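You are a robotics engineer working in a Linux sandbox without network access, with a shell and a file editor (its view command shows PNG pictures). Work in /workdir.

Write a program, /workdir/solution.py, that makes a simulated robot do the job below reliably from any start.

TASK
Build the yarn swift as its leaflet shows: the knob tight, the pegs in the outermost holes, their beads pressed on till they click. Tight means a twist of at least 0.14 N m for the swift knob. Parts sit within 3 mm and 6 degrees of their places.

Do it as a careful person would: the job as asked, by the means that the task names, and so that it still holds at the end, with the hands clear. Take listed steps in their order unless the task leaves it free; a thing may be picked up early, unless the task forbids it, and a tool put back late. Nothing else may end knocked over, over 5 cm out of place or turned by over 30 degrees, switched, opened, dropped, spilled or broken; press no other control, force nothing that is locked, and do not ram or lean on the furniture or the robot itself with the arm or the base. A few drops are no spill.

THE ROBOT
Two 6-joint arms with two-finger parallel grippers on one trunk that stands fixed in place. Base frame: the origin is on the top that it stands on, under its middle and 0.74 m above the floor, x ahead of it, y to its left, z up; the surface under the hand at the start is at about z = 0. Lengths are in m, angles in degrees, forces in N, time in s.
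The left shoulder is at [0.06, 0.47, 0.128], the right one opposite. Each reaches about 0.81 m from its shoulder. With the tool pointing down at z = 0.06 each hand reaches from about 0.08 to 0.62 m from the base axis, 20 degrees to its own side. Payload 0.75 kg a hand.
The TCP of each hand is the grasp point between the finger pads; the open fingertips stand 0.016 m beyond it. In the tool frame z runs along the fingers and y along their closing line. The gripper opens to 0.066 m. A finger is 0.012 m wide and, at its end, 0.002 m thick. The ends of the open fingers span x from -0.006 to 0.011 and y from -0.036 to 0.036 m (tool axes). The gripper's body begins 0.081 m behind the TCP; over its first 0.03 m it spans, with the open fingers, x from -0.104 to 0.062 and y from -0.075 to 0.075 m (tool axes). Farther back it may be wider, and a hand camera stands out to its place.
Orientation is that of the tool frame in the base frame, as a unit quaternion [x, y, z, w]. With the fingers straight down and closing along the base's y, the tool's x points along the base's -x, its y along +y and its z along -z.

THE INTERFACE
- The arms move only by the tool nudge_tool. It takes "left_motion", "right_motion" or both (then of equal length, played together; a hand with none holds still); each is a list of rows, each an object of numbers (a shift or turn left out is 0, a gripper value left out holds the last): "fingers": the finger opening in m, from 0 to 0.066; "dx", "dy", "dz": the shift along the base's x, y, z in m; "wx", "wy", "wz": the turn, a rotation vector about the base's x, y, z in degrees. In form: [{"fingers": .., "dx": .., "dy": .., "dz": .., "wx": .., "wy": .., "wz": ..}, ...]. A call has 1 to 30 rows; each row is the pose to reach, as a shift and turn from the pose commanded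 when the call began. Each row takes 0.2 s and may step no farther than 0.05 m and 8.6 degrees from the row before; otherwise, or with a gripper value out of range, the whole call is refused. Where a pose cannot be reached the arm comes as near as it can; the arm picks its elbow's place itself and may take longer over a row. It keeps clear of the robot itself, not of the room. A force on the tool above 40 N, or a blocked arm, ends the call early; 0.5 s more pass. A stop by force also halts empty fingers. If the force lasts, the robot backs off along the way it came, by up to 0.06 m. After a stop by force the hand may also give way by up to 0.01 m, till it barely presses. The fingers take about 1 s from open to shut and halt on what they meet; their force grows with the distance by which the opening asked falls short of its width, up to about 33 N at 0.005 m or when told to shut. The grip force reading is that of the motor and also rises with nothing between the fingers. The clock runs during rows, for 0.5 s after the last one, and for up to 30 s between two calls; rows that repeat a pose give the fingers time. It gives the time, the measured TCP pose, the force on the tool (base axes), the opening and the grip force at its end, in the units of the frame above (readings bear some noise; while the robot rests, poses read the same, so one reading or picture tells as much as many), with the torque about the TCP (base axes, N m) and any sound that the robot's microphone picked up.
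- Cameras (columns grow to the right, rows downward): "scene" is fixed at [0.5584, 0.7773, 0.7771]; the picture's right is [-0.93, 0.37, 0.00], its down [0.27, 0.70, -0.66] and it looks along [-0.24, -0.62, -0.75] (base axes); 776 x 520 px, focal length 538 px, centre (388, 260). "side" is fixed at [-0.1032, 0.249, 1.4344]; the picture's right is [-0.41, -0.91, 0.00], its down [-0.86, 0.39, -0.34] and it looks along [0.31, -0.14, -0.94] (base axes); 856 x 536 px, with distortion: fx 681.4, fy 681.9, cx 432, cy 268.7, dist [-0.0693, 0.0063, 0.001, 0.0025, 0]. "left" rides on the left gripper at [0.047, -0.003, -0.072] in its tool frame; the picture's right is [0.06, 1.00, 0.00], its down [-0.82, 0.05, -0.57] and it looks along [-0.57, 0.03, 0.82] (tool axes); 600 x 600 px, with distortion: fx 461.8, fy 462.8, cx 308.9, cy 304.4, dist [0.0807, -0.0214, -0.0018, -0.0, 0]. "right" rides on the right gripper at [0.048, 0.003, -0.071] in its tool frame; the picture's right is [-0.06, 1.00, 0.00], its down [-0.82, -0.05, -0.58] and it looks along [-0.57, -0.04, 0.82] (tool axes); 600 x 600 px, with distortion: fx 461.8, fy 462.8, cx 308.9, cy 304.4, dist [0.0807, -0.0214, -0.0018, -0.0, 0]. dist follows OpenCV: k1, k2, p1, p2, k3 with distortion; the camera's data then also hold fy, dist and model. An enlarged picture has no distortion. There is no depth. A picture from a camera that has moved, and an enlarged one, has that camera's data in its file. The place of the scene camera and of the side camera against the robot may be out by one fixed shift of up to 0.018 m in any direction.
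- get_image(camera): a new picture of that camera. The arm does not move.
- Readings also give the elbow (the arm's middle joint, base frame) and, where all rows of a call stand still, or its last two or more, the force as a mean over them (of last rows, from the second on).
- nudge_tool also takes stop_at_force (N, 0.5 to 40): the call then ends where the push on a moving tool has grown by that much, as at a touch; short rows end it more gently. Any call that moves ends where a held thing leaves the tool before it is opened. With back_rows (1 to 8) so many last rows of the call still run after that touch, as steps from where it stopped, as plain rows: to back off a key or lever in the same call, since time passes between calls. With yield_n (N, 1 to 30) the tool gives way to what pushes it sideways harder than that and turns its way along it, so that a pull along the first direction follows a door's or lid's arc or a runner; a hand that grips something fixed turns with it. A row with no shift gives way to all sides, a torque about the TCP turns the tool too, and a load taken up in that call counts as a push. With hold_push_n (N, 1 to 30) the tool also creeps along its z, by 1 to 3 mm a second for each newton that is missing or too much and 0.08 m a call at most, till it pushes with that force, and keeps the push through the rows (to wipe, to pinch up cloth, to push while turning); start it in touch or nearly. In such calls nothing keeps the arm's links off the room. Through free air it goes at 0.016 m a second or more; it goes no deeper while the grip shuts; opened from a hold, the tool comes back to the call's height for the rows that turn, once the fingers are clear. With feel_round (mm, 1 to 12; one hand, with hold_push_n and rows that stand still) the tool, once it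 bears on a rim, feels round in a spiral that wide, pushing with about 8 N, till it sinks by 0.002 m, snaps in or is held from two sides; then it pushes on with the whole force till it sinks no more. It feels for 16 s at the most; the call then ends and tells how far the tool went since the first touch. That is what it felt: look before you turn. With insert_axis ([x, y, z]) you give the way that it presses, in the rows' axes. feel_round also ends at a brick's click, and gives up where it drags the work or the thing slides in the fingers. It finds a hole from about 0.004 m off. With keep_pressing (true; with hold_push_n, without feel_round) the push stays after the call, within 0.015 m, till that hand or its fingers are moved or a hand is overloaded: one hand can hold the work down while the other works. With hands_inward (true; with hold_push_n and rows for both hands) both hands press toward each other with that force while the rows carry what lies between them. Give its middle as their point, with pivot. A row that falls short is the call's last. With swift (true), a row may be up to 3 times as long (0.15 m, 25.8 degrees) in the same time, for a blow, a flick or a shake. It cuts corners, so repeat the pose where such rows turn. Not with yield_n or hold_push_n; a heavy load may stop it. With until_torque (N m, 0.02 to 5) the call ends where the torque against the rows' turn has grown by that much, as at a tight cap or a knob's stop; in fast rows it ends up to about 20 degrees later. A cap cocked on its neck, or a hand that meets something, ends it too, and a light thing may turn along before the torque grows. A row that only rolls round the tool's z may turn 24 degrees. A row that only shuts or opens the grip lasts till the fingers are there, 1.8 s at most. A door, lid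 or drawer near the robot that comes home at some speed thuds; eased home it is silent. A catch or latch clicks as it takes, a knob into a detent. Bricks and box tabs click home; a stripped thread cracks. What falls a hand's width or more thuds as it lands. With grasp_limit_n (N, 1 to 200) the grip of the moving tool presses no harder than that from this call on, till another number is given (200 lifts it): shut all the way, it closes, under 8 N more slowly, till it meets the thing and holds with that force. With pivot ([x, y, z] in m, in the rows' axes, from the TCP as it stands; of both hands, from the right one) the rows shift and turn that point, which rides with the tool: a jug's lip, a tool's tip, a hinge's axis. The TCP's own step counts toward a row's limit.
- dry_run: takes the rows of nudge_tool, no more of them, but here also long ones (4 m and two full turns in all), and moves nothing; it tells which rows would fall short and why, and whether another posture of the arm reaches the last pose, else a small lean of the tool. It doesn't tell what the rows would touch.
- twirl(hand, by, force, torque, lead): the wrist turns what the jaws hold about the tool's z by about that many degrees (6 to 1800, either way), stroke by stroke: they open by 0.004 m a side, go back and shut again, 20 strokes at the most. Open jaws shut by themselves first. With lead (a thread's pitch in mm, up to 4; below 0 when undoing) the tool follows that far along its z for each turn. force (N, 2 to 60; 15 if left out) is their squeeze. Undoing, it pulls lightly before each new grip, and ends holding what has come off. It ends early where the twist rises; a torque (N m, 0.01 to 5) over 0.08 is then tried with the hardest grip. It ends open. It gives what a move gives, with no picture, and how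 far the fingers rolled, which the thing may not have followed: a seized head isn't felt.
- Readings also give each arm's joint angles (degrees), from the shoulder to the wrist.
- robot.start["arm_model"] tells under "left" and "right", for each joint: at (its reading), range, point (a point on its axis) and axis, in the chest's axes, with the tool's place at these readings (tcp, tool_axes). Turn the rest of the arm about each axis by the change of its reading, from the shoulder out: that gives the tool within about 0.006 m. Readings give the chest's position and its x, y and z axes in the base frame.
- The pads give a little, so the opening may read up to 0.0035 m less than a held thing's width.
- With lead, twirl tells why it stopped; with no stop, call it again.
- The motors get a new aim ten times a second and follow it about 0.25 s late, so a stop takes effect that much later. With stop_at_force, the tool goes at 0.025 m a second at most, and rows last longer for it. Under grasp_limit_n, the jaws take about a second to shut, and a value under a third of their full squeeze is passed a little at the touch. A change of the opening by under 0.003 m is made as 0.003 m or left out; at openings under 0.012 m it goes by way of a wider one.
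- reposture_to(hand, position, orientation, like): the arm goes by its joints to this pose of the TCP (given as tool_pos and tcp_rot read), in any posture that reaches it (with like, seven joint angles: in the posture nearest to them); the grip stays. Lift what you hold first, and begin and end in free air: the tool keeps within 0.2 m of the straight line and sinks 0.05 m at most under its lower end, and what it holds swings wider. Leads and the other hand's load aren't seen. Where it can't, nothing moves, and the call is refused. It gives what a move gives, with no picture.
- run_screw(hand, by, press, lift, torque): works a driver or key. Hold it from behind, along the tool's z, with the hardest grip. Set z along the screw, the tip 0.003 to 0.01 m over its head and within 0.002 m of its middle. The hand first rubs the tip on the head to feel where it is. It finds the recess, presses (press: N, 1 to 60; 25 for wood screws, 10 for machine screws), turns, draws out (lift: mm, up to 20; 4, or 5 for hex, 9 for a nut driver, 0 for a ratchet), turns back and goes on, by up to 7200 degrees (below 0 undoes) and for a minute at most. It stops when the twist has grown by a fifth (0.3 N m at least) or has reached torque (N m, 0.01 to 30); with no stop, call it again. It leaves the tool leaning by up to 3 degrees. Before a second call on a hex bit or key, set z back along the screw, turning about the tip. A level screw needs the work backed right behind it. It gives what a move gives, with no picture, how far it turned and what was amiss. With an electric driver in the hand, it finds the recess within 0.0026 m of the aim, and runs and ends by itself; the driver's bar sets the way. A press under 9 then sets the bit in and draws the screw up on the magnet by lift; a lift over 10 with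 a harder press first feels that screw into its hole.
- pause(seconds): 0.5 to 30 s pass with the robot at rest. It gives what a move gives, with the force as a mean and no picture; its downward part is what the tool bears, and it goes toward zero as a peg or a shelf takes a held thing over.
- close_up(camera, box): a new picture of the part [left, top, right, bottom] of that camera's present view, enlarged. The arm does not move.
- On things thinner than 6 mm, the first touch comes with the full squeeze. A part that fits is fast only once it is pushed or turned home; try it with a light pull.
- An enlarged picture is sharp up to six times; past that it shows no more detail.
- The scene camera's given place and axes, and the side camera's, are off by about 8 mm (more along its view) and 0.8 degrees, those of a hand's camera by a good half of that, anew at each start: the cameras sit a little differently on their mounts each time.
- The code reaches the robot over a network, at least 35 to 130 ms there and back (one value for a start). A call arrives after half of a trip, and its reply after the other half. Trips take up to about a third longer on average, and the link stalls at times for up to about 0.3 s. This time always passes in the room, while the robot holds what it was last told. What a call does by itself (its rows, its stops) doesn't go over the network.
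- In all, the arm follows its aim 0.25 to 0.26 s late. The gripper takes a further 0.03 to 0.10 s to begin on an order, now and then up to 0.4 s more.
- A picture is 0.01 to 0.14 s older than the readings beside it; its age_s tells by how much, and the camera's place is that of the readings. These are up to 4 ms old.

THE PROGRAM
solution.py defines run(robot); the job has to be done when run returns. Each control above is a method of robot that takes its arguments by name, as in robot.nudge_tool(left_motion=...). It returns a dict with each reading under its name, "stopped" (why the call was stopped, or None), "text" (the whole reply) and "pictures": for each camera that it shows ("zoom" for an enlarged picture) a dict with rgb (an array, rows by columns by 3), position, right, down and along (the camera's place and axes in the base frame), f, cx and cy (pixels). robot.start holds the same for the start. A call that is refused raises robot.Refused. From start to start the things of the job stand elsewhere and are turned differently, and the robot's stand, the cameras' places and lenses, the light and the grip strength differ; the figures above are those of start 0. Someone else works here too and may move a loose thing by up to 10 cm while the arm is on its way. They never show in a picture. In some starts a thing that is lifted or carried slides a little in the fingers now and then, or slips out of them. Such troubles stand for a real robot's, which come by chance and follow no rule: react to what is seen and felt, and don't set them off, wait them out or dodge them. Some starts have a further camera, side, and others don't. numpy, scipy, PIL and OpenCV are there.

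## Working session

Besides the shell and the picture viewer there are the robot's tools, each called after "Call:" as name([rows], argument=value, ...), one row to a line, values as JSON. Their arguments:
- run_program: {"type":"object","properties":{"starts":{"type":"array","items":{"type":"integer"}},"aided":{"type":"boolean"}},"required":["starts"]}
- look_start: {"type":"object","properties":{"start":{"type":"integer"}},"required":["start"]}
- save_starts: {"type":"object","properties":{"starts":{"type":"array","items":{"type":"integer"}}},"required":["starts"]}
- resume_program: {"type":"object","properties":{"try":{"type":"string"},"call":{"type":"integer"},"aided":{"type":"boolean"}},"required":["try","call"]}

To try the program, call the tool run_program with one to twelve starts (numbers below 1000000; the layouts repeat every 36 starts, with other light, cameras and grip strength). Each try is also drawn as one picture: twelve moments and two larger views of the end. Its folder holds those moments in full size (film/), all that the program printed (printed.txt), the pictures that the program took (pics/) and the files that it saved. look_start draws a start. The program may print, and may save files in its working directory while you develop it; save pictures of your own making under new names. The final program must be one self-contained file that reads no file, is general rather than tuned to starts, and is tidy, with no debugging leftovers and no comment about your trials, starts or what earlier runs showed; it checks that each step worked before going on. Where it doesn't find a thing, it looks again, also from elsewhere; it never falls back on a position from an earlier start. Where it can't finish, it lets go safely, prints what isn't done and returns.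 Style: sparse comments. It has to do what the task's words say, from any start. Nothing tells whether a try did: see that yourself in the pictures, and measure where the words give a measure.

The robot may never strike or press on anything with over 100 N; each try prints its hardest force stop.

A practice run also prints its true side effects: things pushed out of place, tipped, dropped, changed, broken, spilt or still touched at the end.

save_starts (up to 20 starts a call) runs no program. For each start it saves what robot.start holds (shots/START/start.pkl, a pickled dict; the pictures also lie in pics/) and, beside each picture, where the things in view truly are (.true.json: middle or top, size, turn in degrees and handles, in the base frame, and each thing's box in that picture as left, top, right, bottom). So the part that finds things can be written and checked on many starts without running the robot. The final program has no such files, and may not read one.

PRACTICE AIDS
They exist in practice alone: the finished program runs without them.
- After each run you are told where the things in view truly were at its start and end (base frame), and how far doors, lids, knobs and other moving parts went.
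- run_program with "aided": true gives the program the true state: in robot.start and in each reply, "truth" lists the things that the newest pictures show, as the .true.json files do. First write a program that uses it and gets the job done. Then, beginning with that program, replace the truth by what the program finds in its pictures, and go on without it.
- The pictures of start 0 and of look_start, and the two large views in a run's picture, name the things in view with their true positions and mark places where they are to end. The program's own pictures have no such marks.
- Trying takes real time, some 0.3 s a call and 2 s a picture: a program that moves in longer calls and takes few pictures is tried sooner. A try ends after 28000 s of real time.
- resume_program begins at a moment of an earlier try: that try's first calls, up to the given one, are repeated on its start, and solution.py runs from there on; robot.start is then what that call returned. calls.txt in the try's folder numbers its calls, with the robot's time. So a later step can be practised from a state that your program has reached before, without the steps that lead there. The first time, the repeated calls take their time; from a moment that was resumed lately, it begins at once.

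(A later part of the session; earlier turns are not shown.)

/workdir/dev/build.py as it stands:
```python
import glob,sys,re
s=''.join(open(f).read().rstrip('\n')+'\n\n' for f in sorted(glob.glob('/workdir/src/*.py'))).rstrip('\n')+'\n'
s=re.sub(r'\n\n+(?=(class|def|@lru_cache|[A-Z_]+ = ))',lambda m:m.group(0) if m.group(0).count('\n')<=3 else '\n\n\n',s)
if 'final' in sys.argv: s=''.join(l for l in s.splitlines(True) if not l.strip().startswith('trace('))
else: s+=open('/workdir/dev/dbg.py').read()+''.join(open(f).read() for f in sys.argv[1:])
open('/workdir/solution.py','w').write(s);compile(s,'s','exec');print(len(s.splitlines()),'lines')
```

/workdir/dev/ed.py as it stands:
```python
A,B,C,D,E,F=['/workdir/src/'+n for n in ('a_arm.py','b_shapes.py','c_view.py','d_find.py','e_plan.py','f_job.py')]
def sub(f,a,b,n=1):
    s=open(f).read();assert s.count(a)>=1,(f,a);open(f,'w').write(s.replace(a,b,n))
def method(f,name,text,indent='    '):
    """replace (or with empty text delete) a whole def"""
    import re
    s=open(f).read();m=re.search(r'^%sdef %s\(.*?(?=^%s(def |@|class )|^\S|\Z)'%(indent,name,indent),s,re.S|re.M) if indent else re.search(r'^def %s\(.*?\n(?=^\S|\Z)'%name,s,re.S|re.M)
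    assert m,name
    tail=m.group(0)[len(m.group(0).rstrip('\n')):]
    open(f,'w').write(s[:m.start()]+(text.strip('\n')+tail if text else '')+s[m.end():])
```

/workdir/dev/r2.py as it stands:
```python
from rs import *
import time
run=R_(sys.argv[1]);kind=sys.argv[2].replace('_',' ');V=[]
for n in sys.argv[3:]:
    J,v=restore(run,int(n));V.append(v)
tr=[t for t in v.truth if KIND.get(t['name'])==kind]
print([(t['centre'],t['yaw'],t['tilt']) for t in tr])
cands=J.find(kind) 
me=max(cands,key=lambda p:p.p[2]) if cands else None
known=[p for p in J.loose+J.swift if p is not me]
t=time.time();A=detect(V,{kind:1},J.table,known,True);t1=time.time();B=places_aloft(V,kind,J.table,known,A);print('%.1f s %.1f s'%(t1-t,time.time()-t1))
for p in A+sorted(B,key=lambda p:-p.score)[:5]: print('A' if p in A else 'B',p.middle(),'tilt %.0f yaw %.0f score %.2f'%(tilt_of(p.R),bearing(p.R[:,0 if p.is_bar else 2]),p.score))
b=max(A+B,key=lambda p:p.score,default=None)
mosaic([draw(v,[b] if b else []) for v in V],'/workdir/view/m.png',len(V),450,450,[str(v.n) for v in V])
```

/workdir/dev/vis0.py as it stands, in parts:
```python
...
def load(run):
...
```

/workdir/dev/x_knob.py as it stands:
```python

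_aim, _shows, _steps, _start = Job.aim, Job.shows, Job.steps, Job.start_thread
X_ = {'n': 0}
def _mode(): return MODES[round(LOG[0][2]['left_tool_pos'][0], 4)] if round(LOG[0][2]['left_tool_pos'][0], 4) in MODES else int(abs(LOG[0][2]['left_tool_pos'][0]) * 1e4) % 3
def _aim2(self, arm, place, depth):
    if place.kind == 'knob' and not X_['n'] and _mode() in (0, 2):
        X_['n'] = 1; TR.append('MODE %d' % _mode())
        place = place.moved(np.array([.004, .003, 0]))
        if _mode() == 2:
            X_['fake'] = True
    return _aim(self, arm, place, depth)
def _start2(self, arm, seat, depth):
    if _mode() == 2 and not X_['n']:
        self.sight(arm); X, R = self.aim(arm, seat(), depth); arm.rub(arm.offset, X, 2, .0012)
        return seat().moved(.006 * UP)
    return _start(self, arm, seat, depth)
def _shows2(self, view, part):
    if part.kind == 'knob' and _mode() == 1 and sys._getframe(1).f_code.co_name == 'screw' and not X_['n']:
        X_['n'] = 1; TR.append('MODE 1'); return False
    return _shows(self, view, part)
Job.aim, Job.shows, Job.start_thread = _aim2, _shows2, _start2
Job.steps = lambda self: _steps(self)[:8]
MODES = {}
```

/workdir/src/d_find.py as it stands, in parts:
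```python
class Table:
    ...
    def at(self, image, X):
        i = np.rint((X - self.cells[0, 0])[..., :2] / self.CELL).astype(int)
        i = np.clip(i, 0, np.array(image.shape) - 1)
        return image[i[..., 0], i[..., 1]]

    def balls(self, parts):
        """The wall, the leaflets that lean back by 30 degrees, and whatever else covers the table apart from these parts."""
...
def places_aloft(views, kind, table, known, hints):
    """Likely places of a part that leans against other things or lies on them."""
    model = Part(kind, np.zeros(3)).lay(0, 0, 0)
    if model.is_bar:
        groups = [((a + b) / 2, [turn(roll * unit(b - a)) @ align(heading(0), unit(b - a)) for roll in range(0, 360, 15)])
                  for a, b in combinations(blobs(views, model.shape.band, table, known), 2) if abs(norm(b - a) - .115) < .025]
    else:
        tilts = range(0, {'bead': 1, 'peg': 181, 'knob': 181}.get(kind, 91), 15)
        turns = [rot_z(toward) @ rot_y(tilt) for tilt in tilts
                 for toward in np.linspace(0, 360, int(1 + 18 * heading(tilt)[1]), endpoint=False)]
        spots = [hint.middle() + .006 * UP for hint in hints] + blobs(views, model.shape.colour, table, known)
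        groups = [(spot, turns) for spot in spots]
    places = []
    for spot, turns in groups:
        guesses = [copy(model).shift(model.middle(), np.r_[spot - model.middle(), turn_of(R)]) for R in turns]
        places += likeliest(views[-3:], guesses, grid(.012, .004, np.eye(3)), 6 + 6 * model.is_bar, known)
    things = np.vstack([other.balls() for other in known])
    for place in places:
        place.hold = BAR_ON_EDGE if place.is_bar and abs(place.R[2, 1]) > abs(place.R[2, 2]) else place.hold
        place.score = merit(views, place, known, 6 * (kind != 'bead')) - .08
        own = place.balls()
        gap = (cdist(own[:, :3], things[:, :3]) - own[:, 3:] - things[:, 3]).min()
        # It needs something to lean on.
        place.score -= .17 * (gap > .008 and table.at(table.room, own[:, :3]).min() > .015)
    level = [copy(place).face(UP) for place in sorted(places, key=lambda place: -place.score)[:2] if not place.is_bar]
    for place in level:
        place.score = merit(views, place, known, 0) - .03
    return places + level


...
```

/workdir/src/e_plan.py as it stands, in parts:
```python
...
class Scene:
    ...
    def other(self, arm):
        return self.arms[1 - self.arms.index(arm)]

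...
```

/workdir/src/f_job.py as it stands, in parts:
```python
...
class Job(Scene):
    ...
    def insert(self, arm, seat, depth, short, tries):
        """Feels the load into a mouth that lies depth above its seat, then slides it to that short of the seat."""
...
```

```bash
cd /workdir && python3 - <<'E'
import sys;sys.path.insert(0,'dev')
from ed import *
sub(D,"""    things = np.vstack([other.balls() for other in known])
""","""    things, open_ground = np.vstack([other.balls() for other in known]), ndimage.binary_erosion(table.bare, iterations=3)
""")
sub(D,"table.at(table.room, own[:, :3]).min() > .015)","table.at(open_ground, own[:, :3]).all())")
E
cd dev; python3 r2.py 055:96 knob 235 237 239 | head -4; cd ..; python3 dev/build.py dev/x_knob.py
```

```text
[([0.284, 0.133, 0.01], 121.0, 180)]
0.7 s 4.9 s
A [0.2874 0.1346 0.01  ] tilt 180 yaw 72 score 0.50
B [0.2866 0.1348 0.0124] tilt 0 yaw 87 score 0.42
2540 lines
```

Call:
run_program(starts=[96,98,99,101], aided=true)

```text
start 96: the program ran to its end; ended at 595 s after 380 calls; force stops 0; side effects: none; picture: runs/056_start96/film.png
truly, at the start (base frame, m): swift foot middle [0.406, 0.103, 0.059], turned 85.0 degrees; turned column middle [0.119, -0.178, 0.025], turned -146.0 degrees; bearing ring middle [0.247, -0.362, 0.005], turned -96.0 degrees; brass collar middle [0.134, -0.286, 0.005], turned 130.0 degrees; teal swift arm middle [0.413, 0.276, 0.008], turned -2.0 degrees; orange swift arm middle [0.433, 0.404, 0.008], turned -179.0 degrees; swift peg middle [0.378, -0.043, 0.054], turned -79.0 degrees; swift peg middle [0.387, -0.092, 0.054], turned -79.0 degrees; swift peg middle [0.397, -0.141, 0.054], turned -79.0 degrees; swift peg middle [0.406, -0.19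, 0.054], turned -79.0 degrees; swift knob middle [0.22, -0.061, 0.01], turned -74.0 degrees; peg bead middle [0.422, 0.218, 0.012], turned -51.0 degrees; peg bead middle [0.222, 0.093, 0.012], turned -111.0 degrees; peg bead middle [0.427, -0.275, 0.012], turned -98.0 degrees; peg bead middle [0.298, -0.279, 0.012], turned 51.0 degrees; peg holder middle [0.392, -0.117, 0.01], turned -79.0 degrees
truly, at the end (base frame, m): swift foot middle [0.237, 0.028, 0.059], turned 106.0 degrees; turned column middle [0.238, 0.028, 0.047], turned -156.0 degrees; bearing ring middle [0.237, 0.028, 0.077], turned -66.0 degrees; brass collar middle [0.237, 0.028, 0.102], turned 132.0 degrees; teal swift arm middle [0.237, 0.028, 0.089], turned -150.0 degrees; orange swift arm middle [0.237, 0.028, 0.089], turned 120.0 degrees; swift peg middle [0.378, -0.043, 0.054], turned -79.0 degrees; swift peg middle [0.387, -0.092, 0.054], turned -79.0 degrees; swift peg middle [0.397, -0.141, 0.054], turned -79.0 degrees; swift peg middle [0.406, -0.19, 0.054], turned -79.0 degrees; swift knob middle [0.237, 0.028, 0.117], turned 53.0 degrees; peg bead middle [0.448, 0.221, 0.012], turned -55.0 degrees; peg bead middle [0.116, 0.218, 0.012], turned -125.0 degrees; peg bead middle [0.427, -0.275, 0.012], turned -98.0 degrees; peg bead middle [0.298, -0.279, 0.012], turned 51.0 degrees; yellow round brick middle [0.216, 0.603, 0.012], turned -86.0 degrees
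cpu 53 s, 380 calls, 7 mounted ['238 the knob is not in its place tb=']

start 98: the program ran to its end; ended at 637 s after 383 calls; force stops 0; side effects: none; picture: runs/056_start98/film.png
truly, at the start (base frame, m): swift foot middle [0.195, 0.07, 0.059], turned -90.0 degrees; turned column middle [0.2, -0.093, 0.025], turned 42.0 degrees; bearing ring middle [0.076, -0.136, 0.005], turned -75.0 degrees; brass collar middle [0.255, -0.204, 0.005], turned 3.0 degrees; teal swift arm middle [0.197, 0.231, 0.008], turned -166.0 degrees; orange swift arm middle [0.357, 0.411, 0.008], turned 5.0 degrees; swift peg middle [0.337, -0.121, 0.054], turned -97.0 degrees; swift peg middle [0.331, -0.171, 0.054], turned -97.0 degrees; swift peg middle [0.324, -0.22, 0.054], turned -97.0 degrees; swift peg middle [0.318, -0.27, 0.054], turned -97.0 degrees; swift knob middle [0.345, -0.036, 0.01], turned -114.0 degrees; peg bead middle [0.117, -0.242, 0.012], turned 8.0 degrees; peg bead middle [0.159, -0.291, 0.012], turned -90.0 degrees; peg bead middle [0.295, 0.067, 0.012], turned 84.0 degrees; peg bead middle [0.083, 0.142, 0.012], turned -71.0 degrees; white two-by-two brick middle [0.316, 0.555, 0.012], turned 87.0 degrees
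truly, at the end (base frame, m): swift foot middle [0.219, 0.028, 0.059], turned -84.0 degrees; turned column middle [0.219, 0.027, 0.047], turned 68.0 degrees; bearing ring middle [0.219, 0.027, 0.077], turned -78.0 degrees; brass collar middle [0.219, 0.027, 0.102], turned 97.0 degrees; teal swift arm middle [0.219, 0.027, 0.089], turned -172.0 degrees; orange swift arm middle [0.219, 0.027, 0.089], turned -81.0 degrees; swift peg middle [0.337, -0.121, 0.054], turned -97.0 degrees; swift peg middle [0.331, -0.171, 0.054], turned -97.0 degrees; swift peg middle [0.324, -0.22, 0.054], turned -97.0 degrees; swift peg middle [0.318, -0.27, 0.054], turned -97.0 degrees; swift knob middle [0.219, 0.028, 0.117], turned 152.0 degrees; peg bead middle [0.117, -0.242, 0.012], turned 8.0 degrees; peg bead middle [0.159, -0.291, 0.012], turned -90.0 degrees; peg bead middle [0.436, 0.3, 0.012], turned -6.0 degrees; peg bead middle [0.017, 0.118, 0.012], turned -151.0 degrees; white two-by-two brick middle [0.316, 0.555, 0.012], turned 87.0 degrees
cpu 63 s, 383 calls, 7 mounted ['247 the knob is not in its place tb=']

start 99: the program ran to its end; ended at 569 s after 350 calls; force stops 0; side effects: none; picture: runs/056_start99/film.png
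truly, at the start (base frame, m): swift foot middle [0.286, -0.161, 0.059], turned -84.0 degrees; turned column middle [0.432, -0.089, 0.025], turned -55.0 degrees; bearing ring middle [0.52, -0.498, 0.005], turned 176.0 degrees; brass collar middle [0.115, -0.303, 0.005], turned -67.0 degrees; teal swift arm middle [0.268, 0.033, 0.008], turned -6.0 degrees; orange swift arm middle [0.212, 0.262, 0.008], turned 172.0 degrees; swift peg middle [0.41, -0.275, 0.054], turned -90.0 degrees; swift peg middle [0.41, -0.325, 0.054], turned -90.0 degrees; swift peg middle [0.41, -0.375, 0.054], turned -90.0 degrees; swift peg middle [0.41, -0.425, 0.054], turned -90.0 degrees; swift knob middle [0.309, -0.368, 0.01], turned 120.0 degrees; peg bead middle [0.469, -0.379, 0.012], turned -93.0 degrees; peg bead middle [0.288, -0.053, 0.012], turned -87.0 degrees; peg bead middle [0.264, -0.528, 0.012], turned 2.0 degrees; peg bead middle [0.419, -0.181, 0.012], turned 75.0 degrees; black two-by-two brick middle [0.283, 0.488, 0.012], turned -88.0 degrees
truly, at the end (base frame, m): swift foot middle [0.197, -0.046, 0.059], turned -78.0 degrees; turned column middle [0.197, -0.047, 0.047], turned -36.0 degrees; bearing ring middle [0.197, -0.047, 0.077], turned -102.0 degrees; brass collar middle [0.197, -0.046, 0.102], turned -96.0 degrees; teal swift arm middle [0.197, -0.047, 0.089], turned 21.0 degrees; orange swift arm middle [0.197, -0.047, 0.089], turned 112.0 degrees; swift peg middle [0.41, -0.275, 0.054], turned -90.0 degrees; swift peg middle [0.41, -0.325, 0.054], turned -90.0 degrees; swift peg middle [0.41, -0.375, 0.054], turned -90.0 degrees; swift peg middle [0.41, -0.425, 0.054], turned -90.0 degrees; swift knob middle [0.197, -0.046, 0.117], turned -177.0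 degrees; peg bead middle [0.469, -0.379, 0.012], turned -93.0 degrees; peg bead middle [0.361, 0.115, 0.012], turned -95.0 degrees; peg bead middle [0.264, -0.528, 0.012], turned 2.0 degrees; peg bead middle [0.419, -0.181, 0.012], turned 75.0 degrees; yellow round brick middle [0.216, 0.403, 0.012], turned -86.0 degrees
cpu 53 s, 350 calls, 7 mounted ['211 the knob is not in its place tb=']

start 101: the program ran to its end; ended at 656 s after 419 calls; force stops 0; side effects: none; picture: runs/056_start101/film.png
truly, at the start (base frame, m): swift foot middle [0.382, 0.117, 0.059], turned -69.0 degrees; turned column middle [0.243, -0.05, 0.025], turned -120.0 degrees; bearing ring middle [0.252, -0.237, 0.005], turned -142.0 degrees; brass collar middle [0.253, -0.169, 0.005], turned -7.0 degrees; teal swift arm middle [0.298, 0.279, 0.008], turned 1.0 degrees; orange swift arm middle [0.488, 0.37, 0.008], turned -7.0 degrees; swift peg middle [0.41, -0.075, 0.054], turned -90.0 degrees; swift peg middle [0.41, -0.125, 0.054], turned -90.0 degrees; swift peg middle [0.41, -0.175, 0.054], turned -90.0 degrees; swift peg middle [0.41, -0.225, 0.054], turned -90.0 degrees; swift knob middle [0.327, -0.234, 0.01], turned -109.0 degrees; peg bead middle [0.406, -0.29, 0.012], turned 116.0 degrees; peg bead middle [0.155, -0.08, 0.012], turned -67.0 degrees; peg bead middle [0.14, -0.363, 0.012], turned -77.0 degrees; peg bead middle [0.43, -0.005, 0.012], turned 53.0 degrees; peg holder middle [0.41, -0.15, 0.01], turned -90.0 degrees
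truly, at the end (base frame, m): swift foot middle [0.249, 0.01, 0.059], turned -65.0 degrees; turned column middle [0.249, 0.01, 0.047], turned -82.0 degrees; bearing ring middle [0.249, 0.01, 0.077], turned -109.0 degrees; brass collar middle [0.249, 0.01, 0.102], turned -5.0 degrees; teal swift arm middle [0.249, 0.01, 0.089], turned -154.0 degrees; orange swift arm middle [0.249, 0.01, 0.089], turned -64.0 degrees; swift peg middle [0.41, -0.075, 0.054], turned -90.0 degrees; swift peg middle [0.41, -0.125, 0.054], turned -90.0 degrees; swift peg middle [0.41, -0.175, 0.054], turned -90.0 degrees; swift peg middle [0.41, -0.225, 0.054], turned -90.0 degrees; swift knob middle [0.249, 0.01, 0.117], turned -111.0 degrees; peg bead middle [0.406, -0.29, 0.012], turned 116.0 degrees; peg bead middle [0.08, -0.158, 0.012], turned -85.0 degrees; peg bead middle [0.14, -0.363, 0.012], turned -77.0 degrees; peg bead middle [0.499, -0.302, 0.012], turned -37.0 degrees; yellow round brick middle [0.216, 0.603, 0.012], turned -86.0 degrees
cpu 54 s, 419 calls, 7 mounted ['273 the knob is not in its place tb=']
```

```bash
cd /workdir && grep -E "seated bead|snap| peg peg.*lean" runs/054_start100/trace.txt | tail -14 | cut -c1-170; ls runs/054_start100/film | tail -4; python3 -c "
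from PIL import Image
im=Image.open('runs/054_start100/film.png');print(im.size)
w,h=im.size;im.crop((0,int(h*.55),w,h)).resize((1400,int(1400*h*.45/w))).save('view/m.png')"
```

```text
587 874s press bead [223.6,193.7,162.6] l g8.5 F[-3.0,6.1,13.0] miss=[0.8,-3.2,-5.0] heard=snap Fh=[-2.1, -6.8, 9.7]
591 878s seated bead [223.1,192.8,166.2] err[-0.8,5.0,0.2] tilt1/1.1 met=0.84 d=[0.4,-1.0,2.1]
629 934s seated bead [222.2,-111.3,164.2] err[2.1,4.4,0.2] tilt2/1.6 met=0.86 d=[0.2,-0.6,1.8]
634 ['run', 'push', 'press', 'click'] snap 
634 941s press bead [222.6,-110.8,162.4] r g8.2 F[-2.9,-7.0,15.9] miss=[0.6,4.7,-5.1] heard=snap Fh=[-1.9, 6.8, 11.3]
638 945s seated bead [221.6,-111.2,164.0] err[1.5,4.5,-0.0] tilt1/1.4 met=0.98 d=[-0.4,-0.4,1.5]
687 1015s seated bead [222.0,-112.7,163.5] err[1.9,4.0,0.5] tilt2/1.8 met=0.96 d=[-0.5,-1.2,1.5]
691 ['run', 'push', 'press', 'click'] snap 
691 1020s press bead [222.3,-112.2,162.0] r g9.2 F[-1.6,-5.3,13.5] miss=[1.0,1.6,-3.3] heard=snap Fh=[-2.4, 6.5, 10.7]
695 1023s seated bead [222.0,-110.7,165.3] err[1.0,4.1,0.3] tilt1/0.8 met=1.00 d=[-0.5,-0.7,0.8]
701 1033s peg peg [224.2,191.2,85.8] err[-1.2,4.7,-0.7] tilt0/0.8 met=0.70 lean=0.89 off=[0.2,-0.2,0.7]
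703 1036s peg peg [72.3,41.4,85.0] err[0.4,3.0,-1.5] tilt0/0.8 met=0.90 lean=1.37 off=[-0.5,-0.4,0.4]
706 1043s peg peg [222.6,-108.5,85.8] err[1.5,4.4,-0.7] tilt0/0.2 met=0.71 lean=0.25 off=[-0.3,-0.2,0.3]
709 1050s peg peg [373.0,41.2,86.1] err[0.6,5.7,-0.4] tilt0/0.8 met=0.86 lean=0.35 off=[0.2,-0.2,0.1]
08_680s.png
09_794s.png
10_929s.png
11_1055s.png
(1280, 1000)
```

View /workdir/view/m.png

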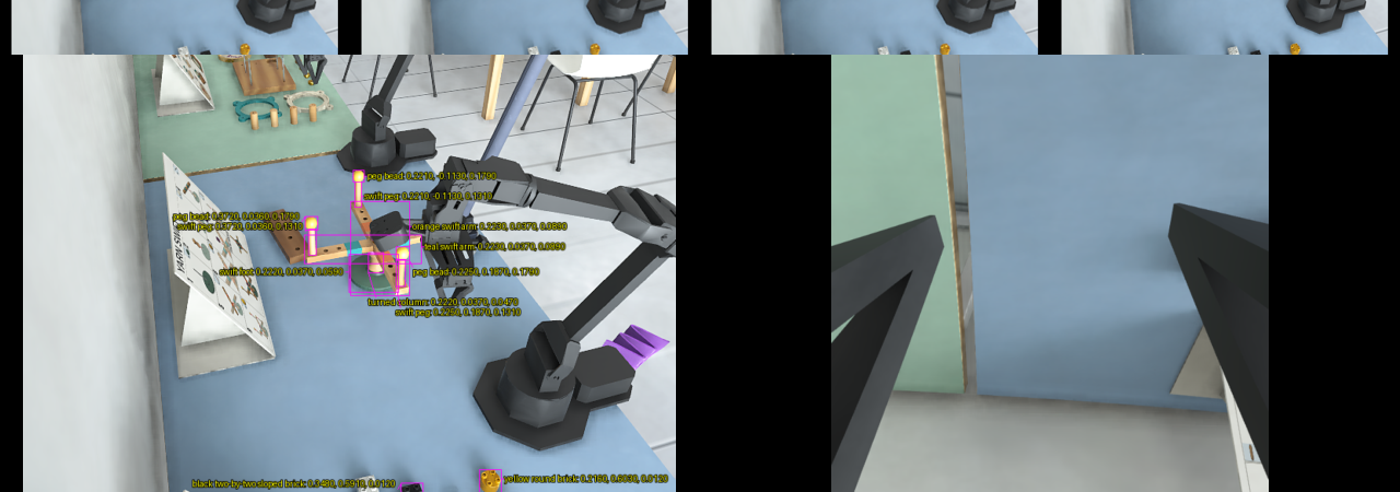

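```bash
cd /workdir && python3 - <<'E'
import pickle
L=pickle.load(open('runs/054_start100/log.pkl','rb'))
S={tuple(t['centre']) for l in L[699:] for t in l[2].get('truth') or [] if t['name']=='peg bead'}
print(S)
E
grep -c snap runs/054_start100/trace.txt; python3 dev/build.py; rm -rf /tmp/src_056; cp -r src /tmp/src_056; df -h /workdir | tail -1
```

```text
{(0.221, -0.113, 0.179), (0.372, 0.036, 0.179), (0.225, 0.187, 0.179), (0.072, 0.039, 0.179)}
8
2517 lines
/dev/vda        252G   14G   68G  17% /
```

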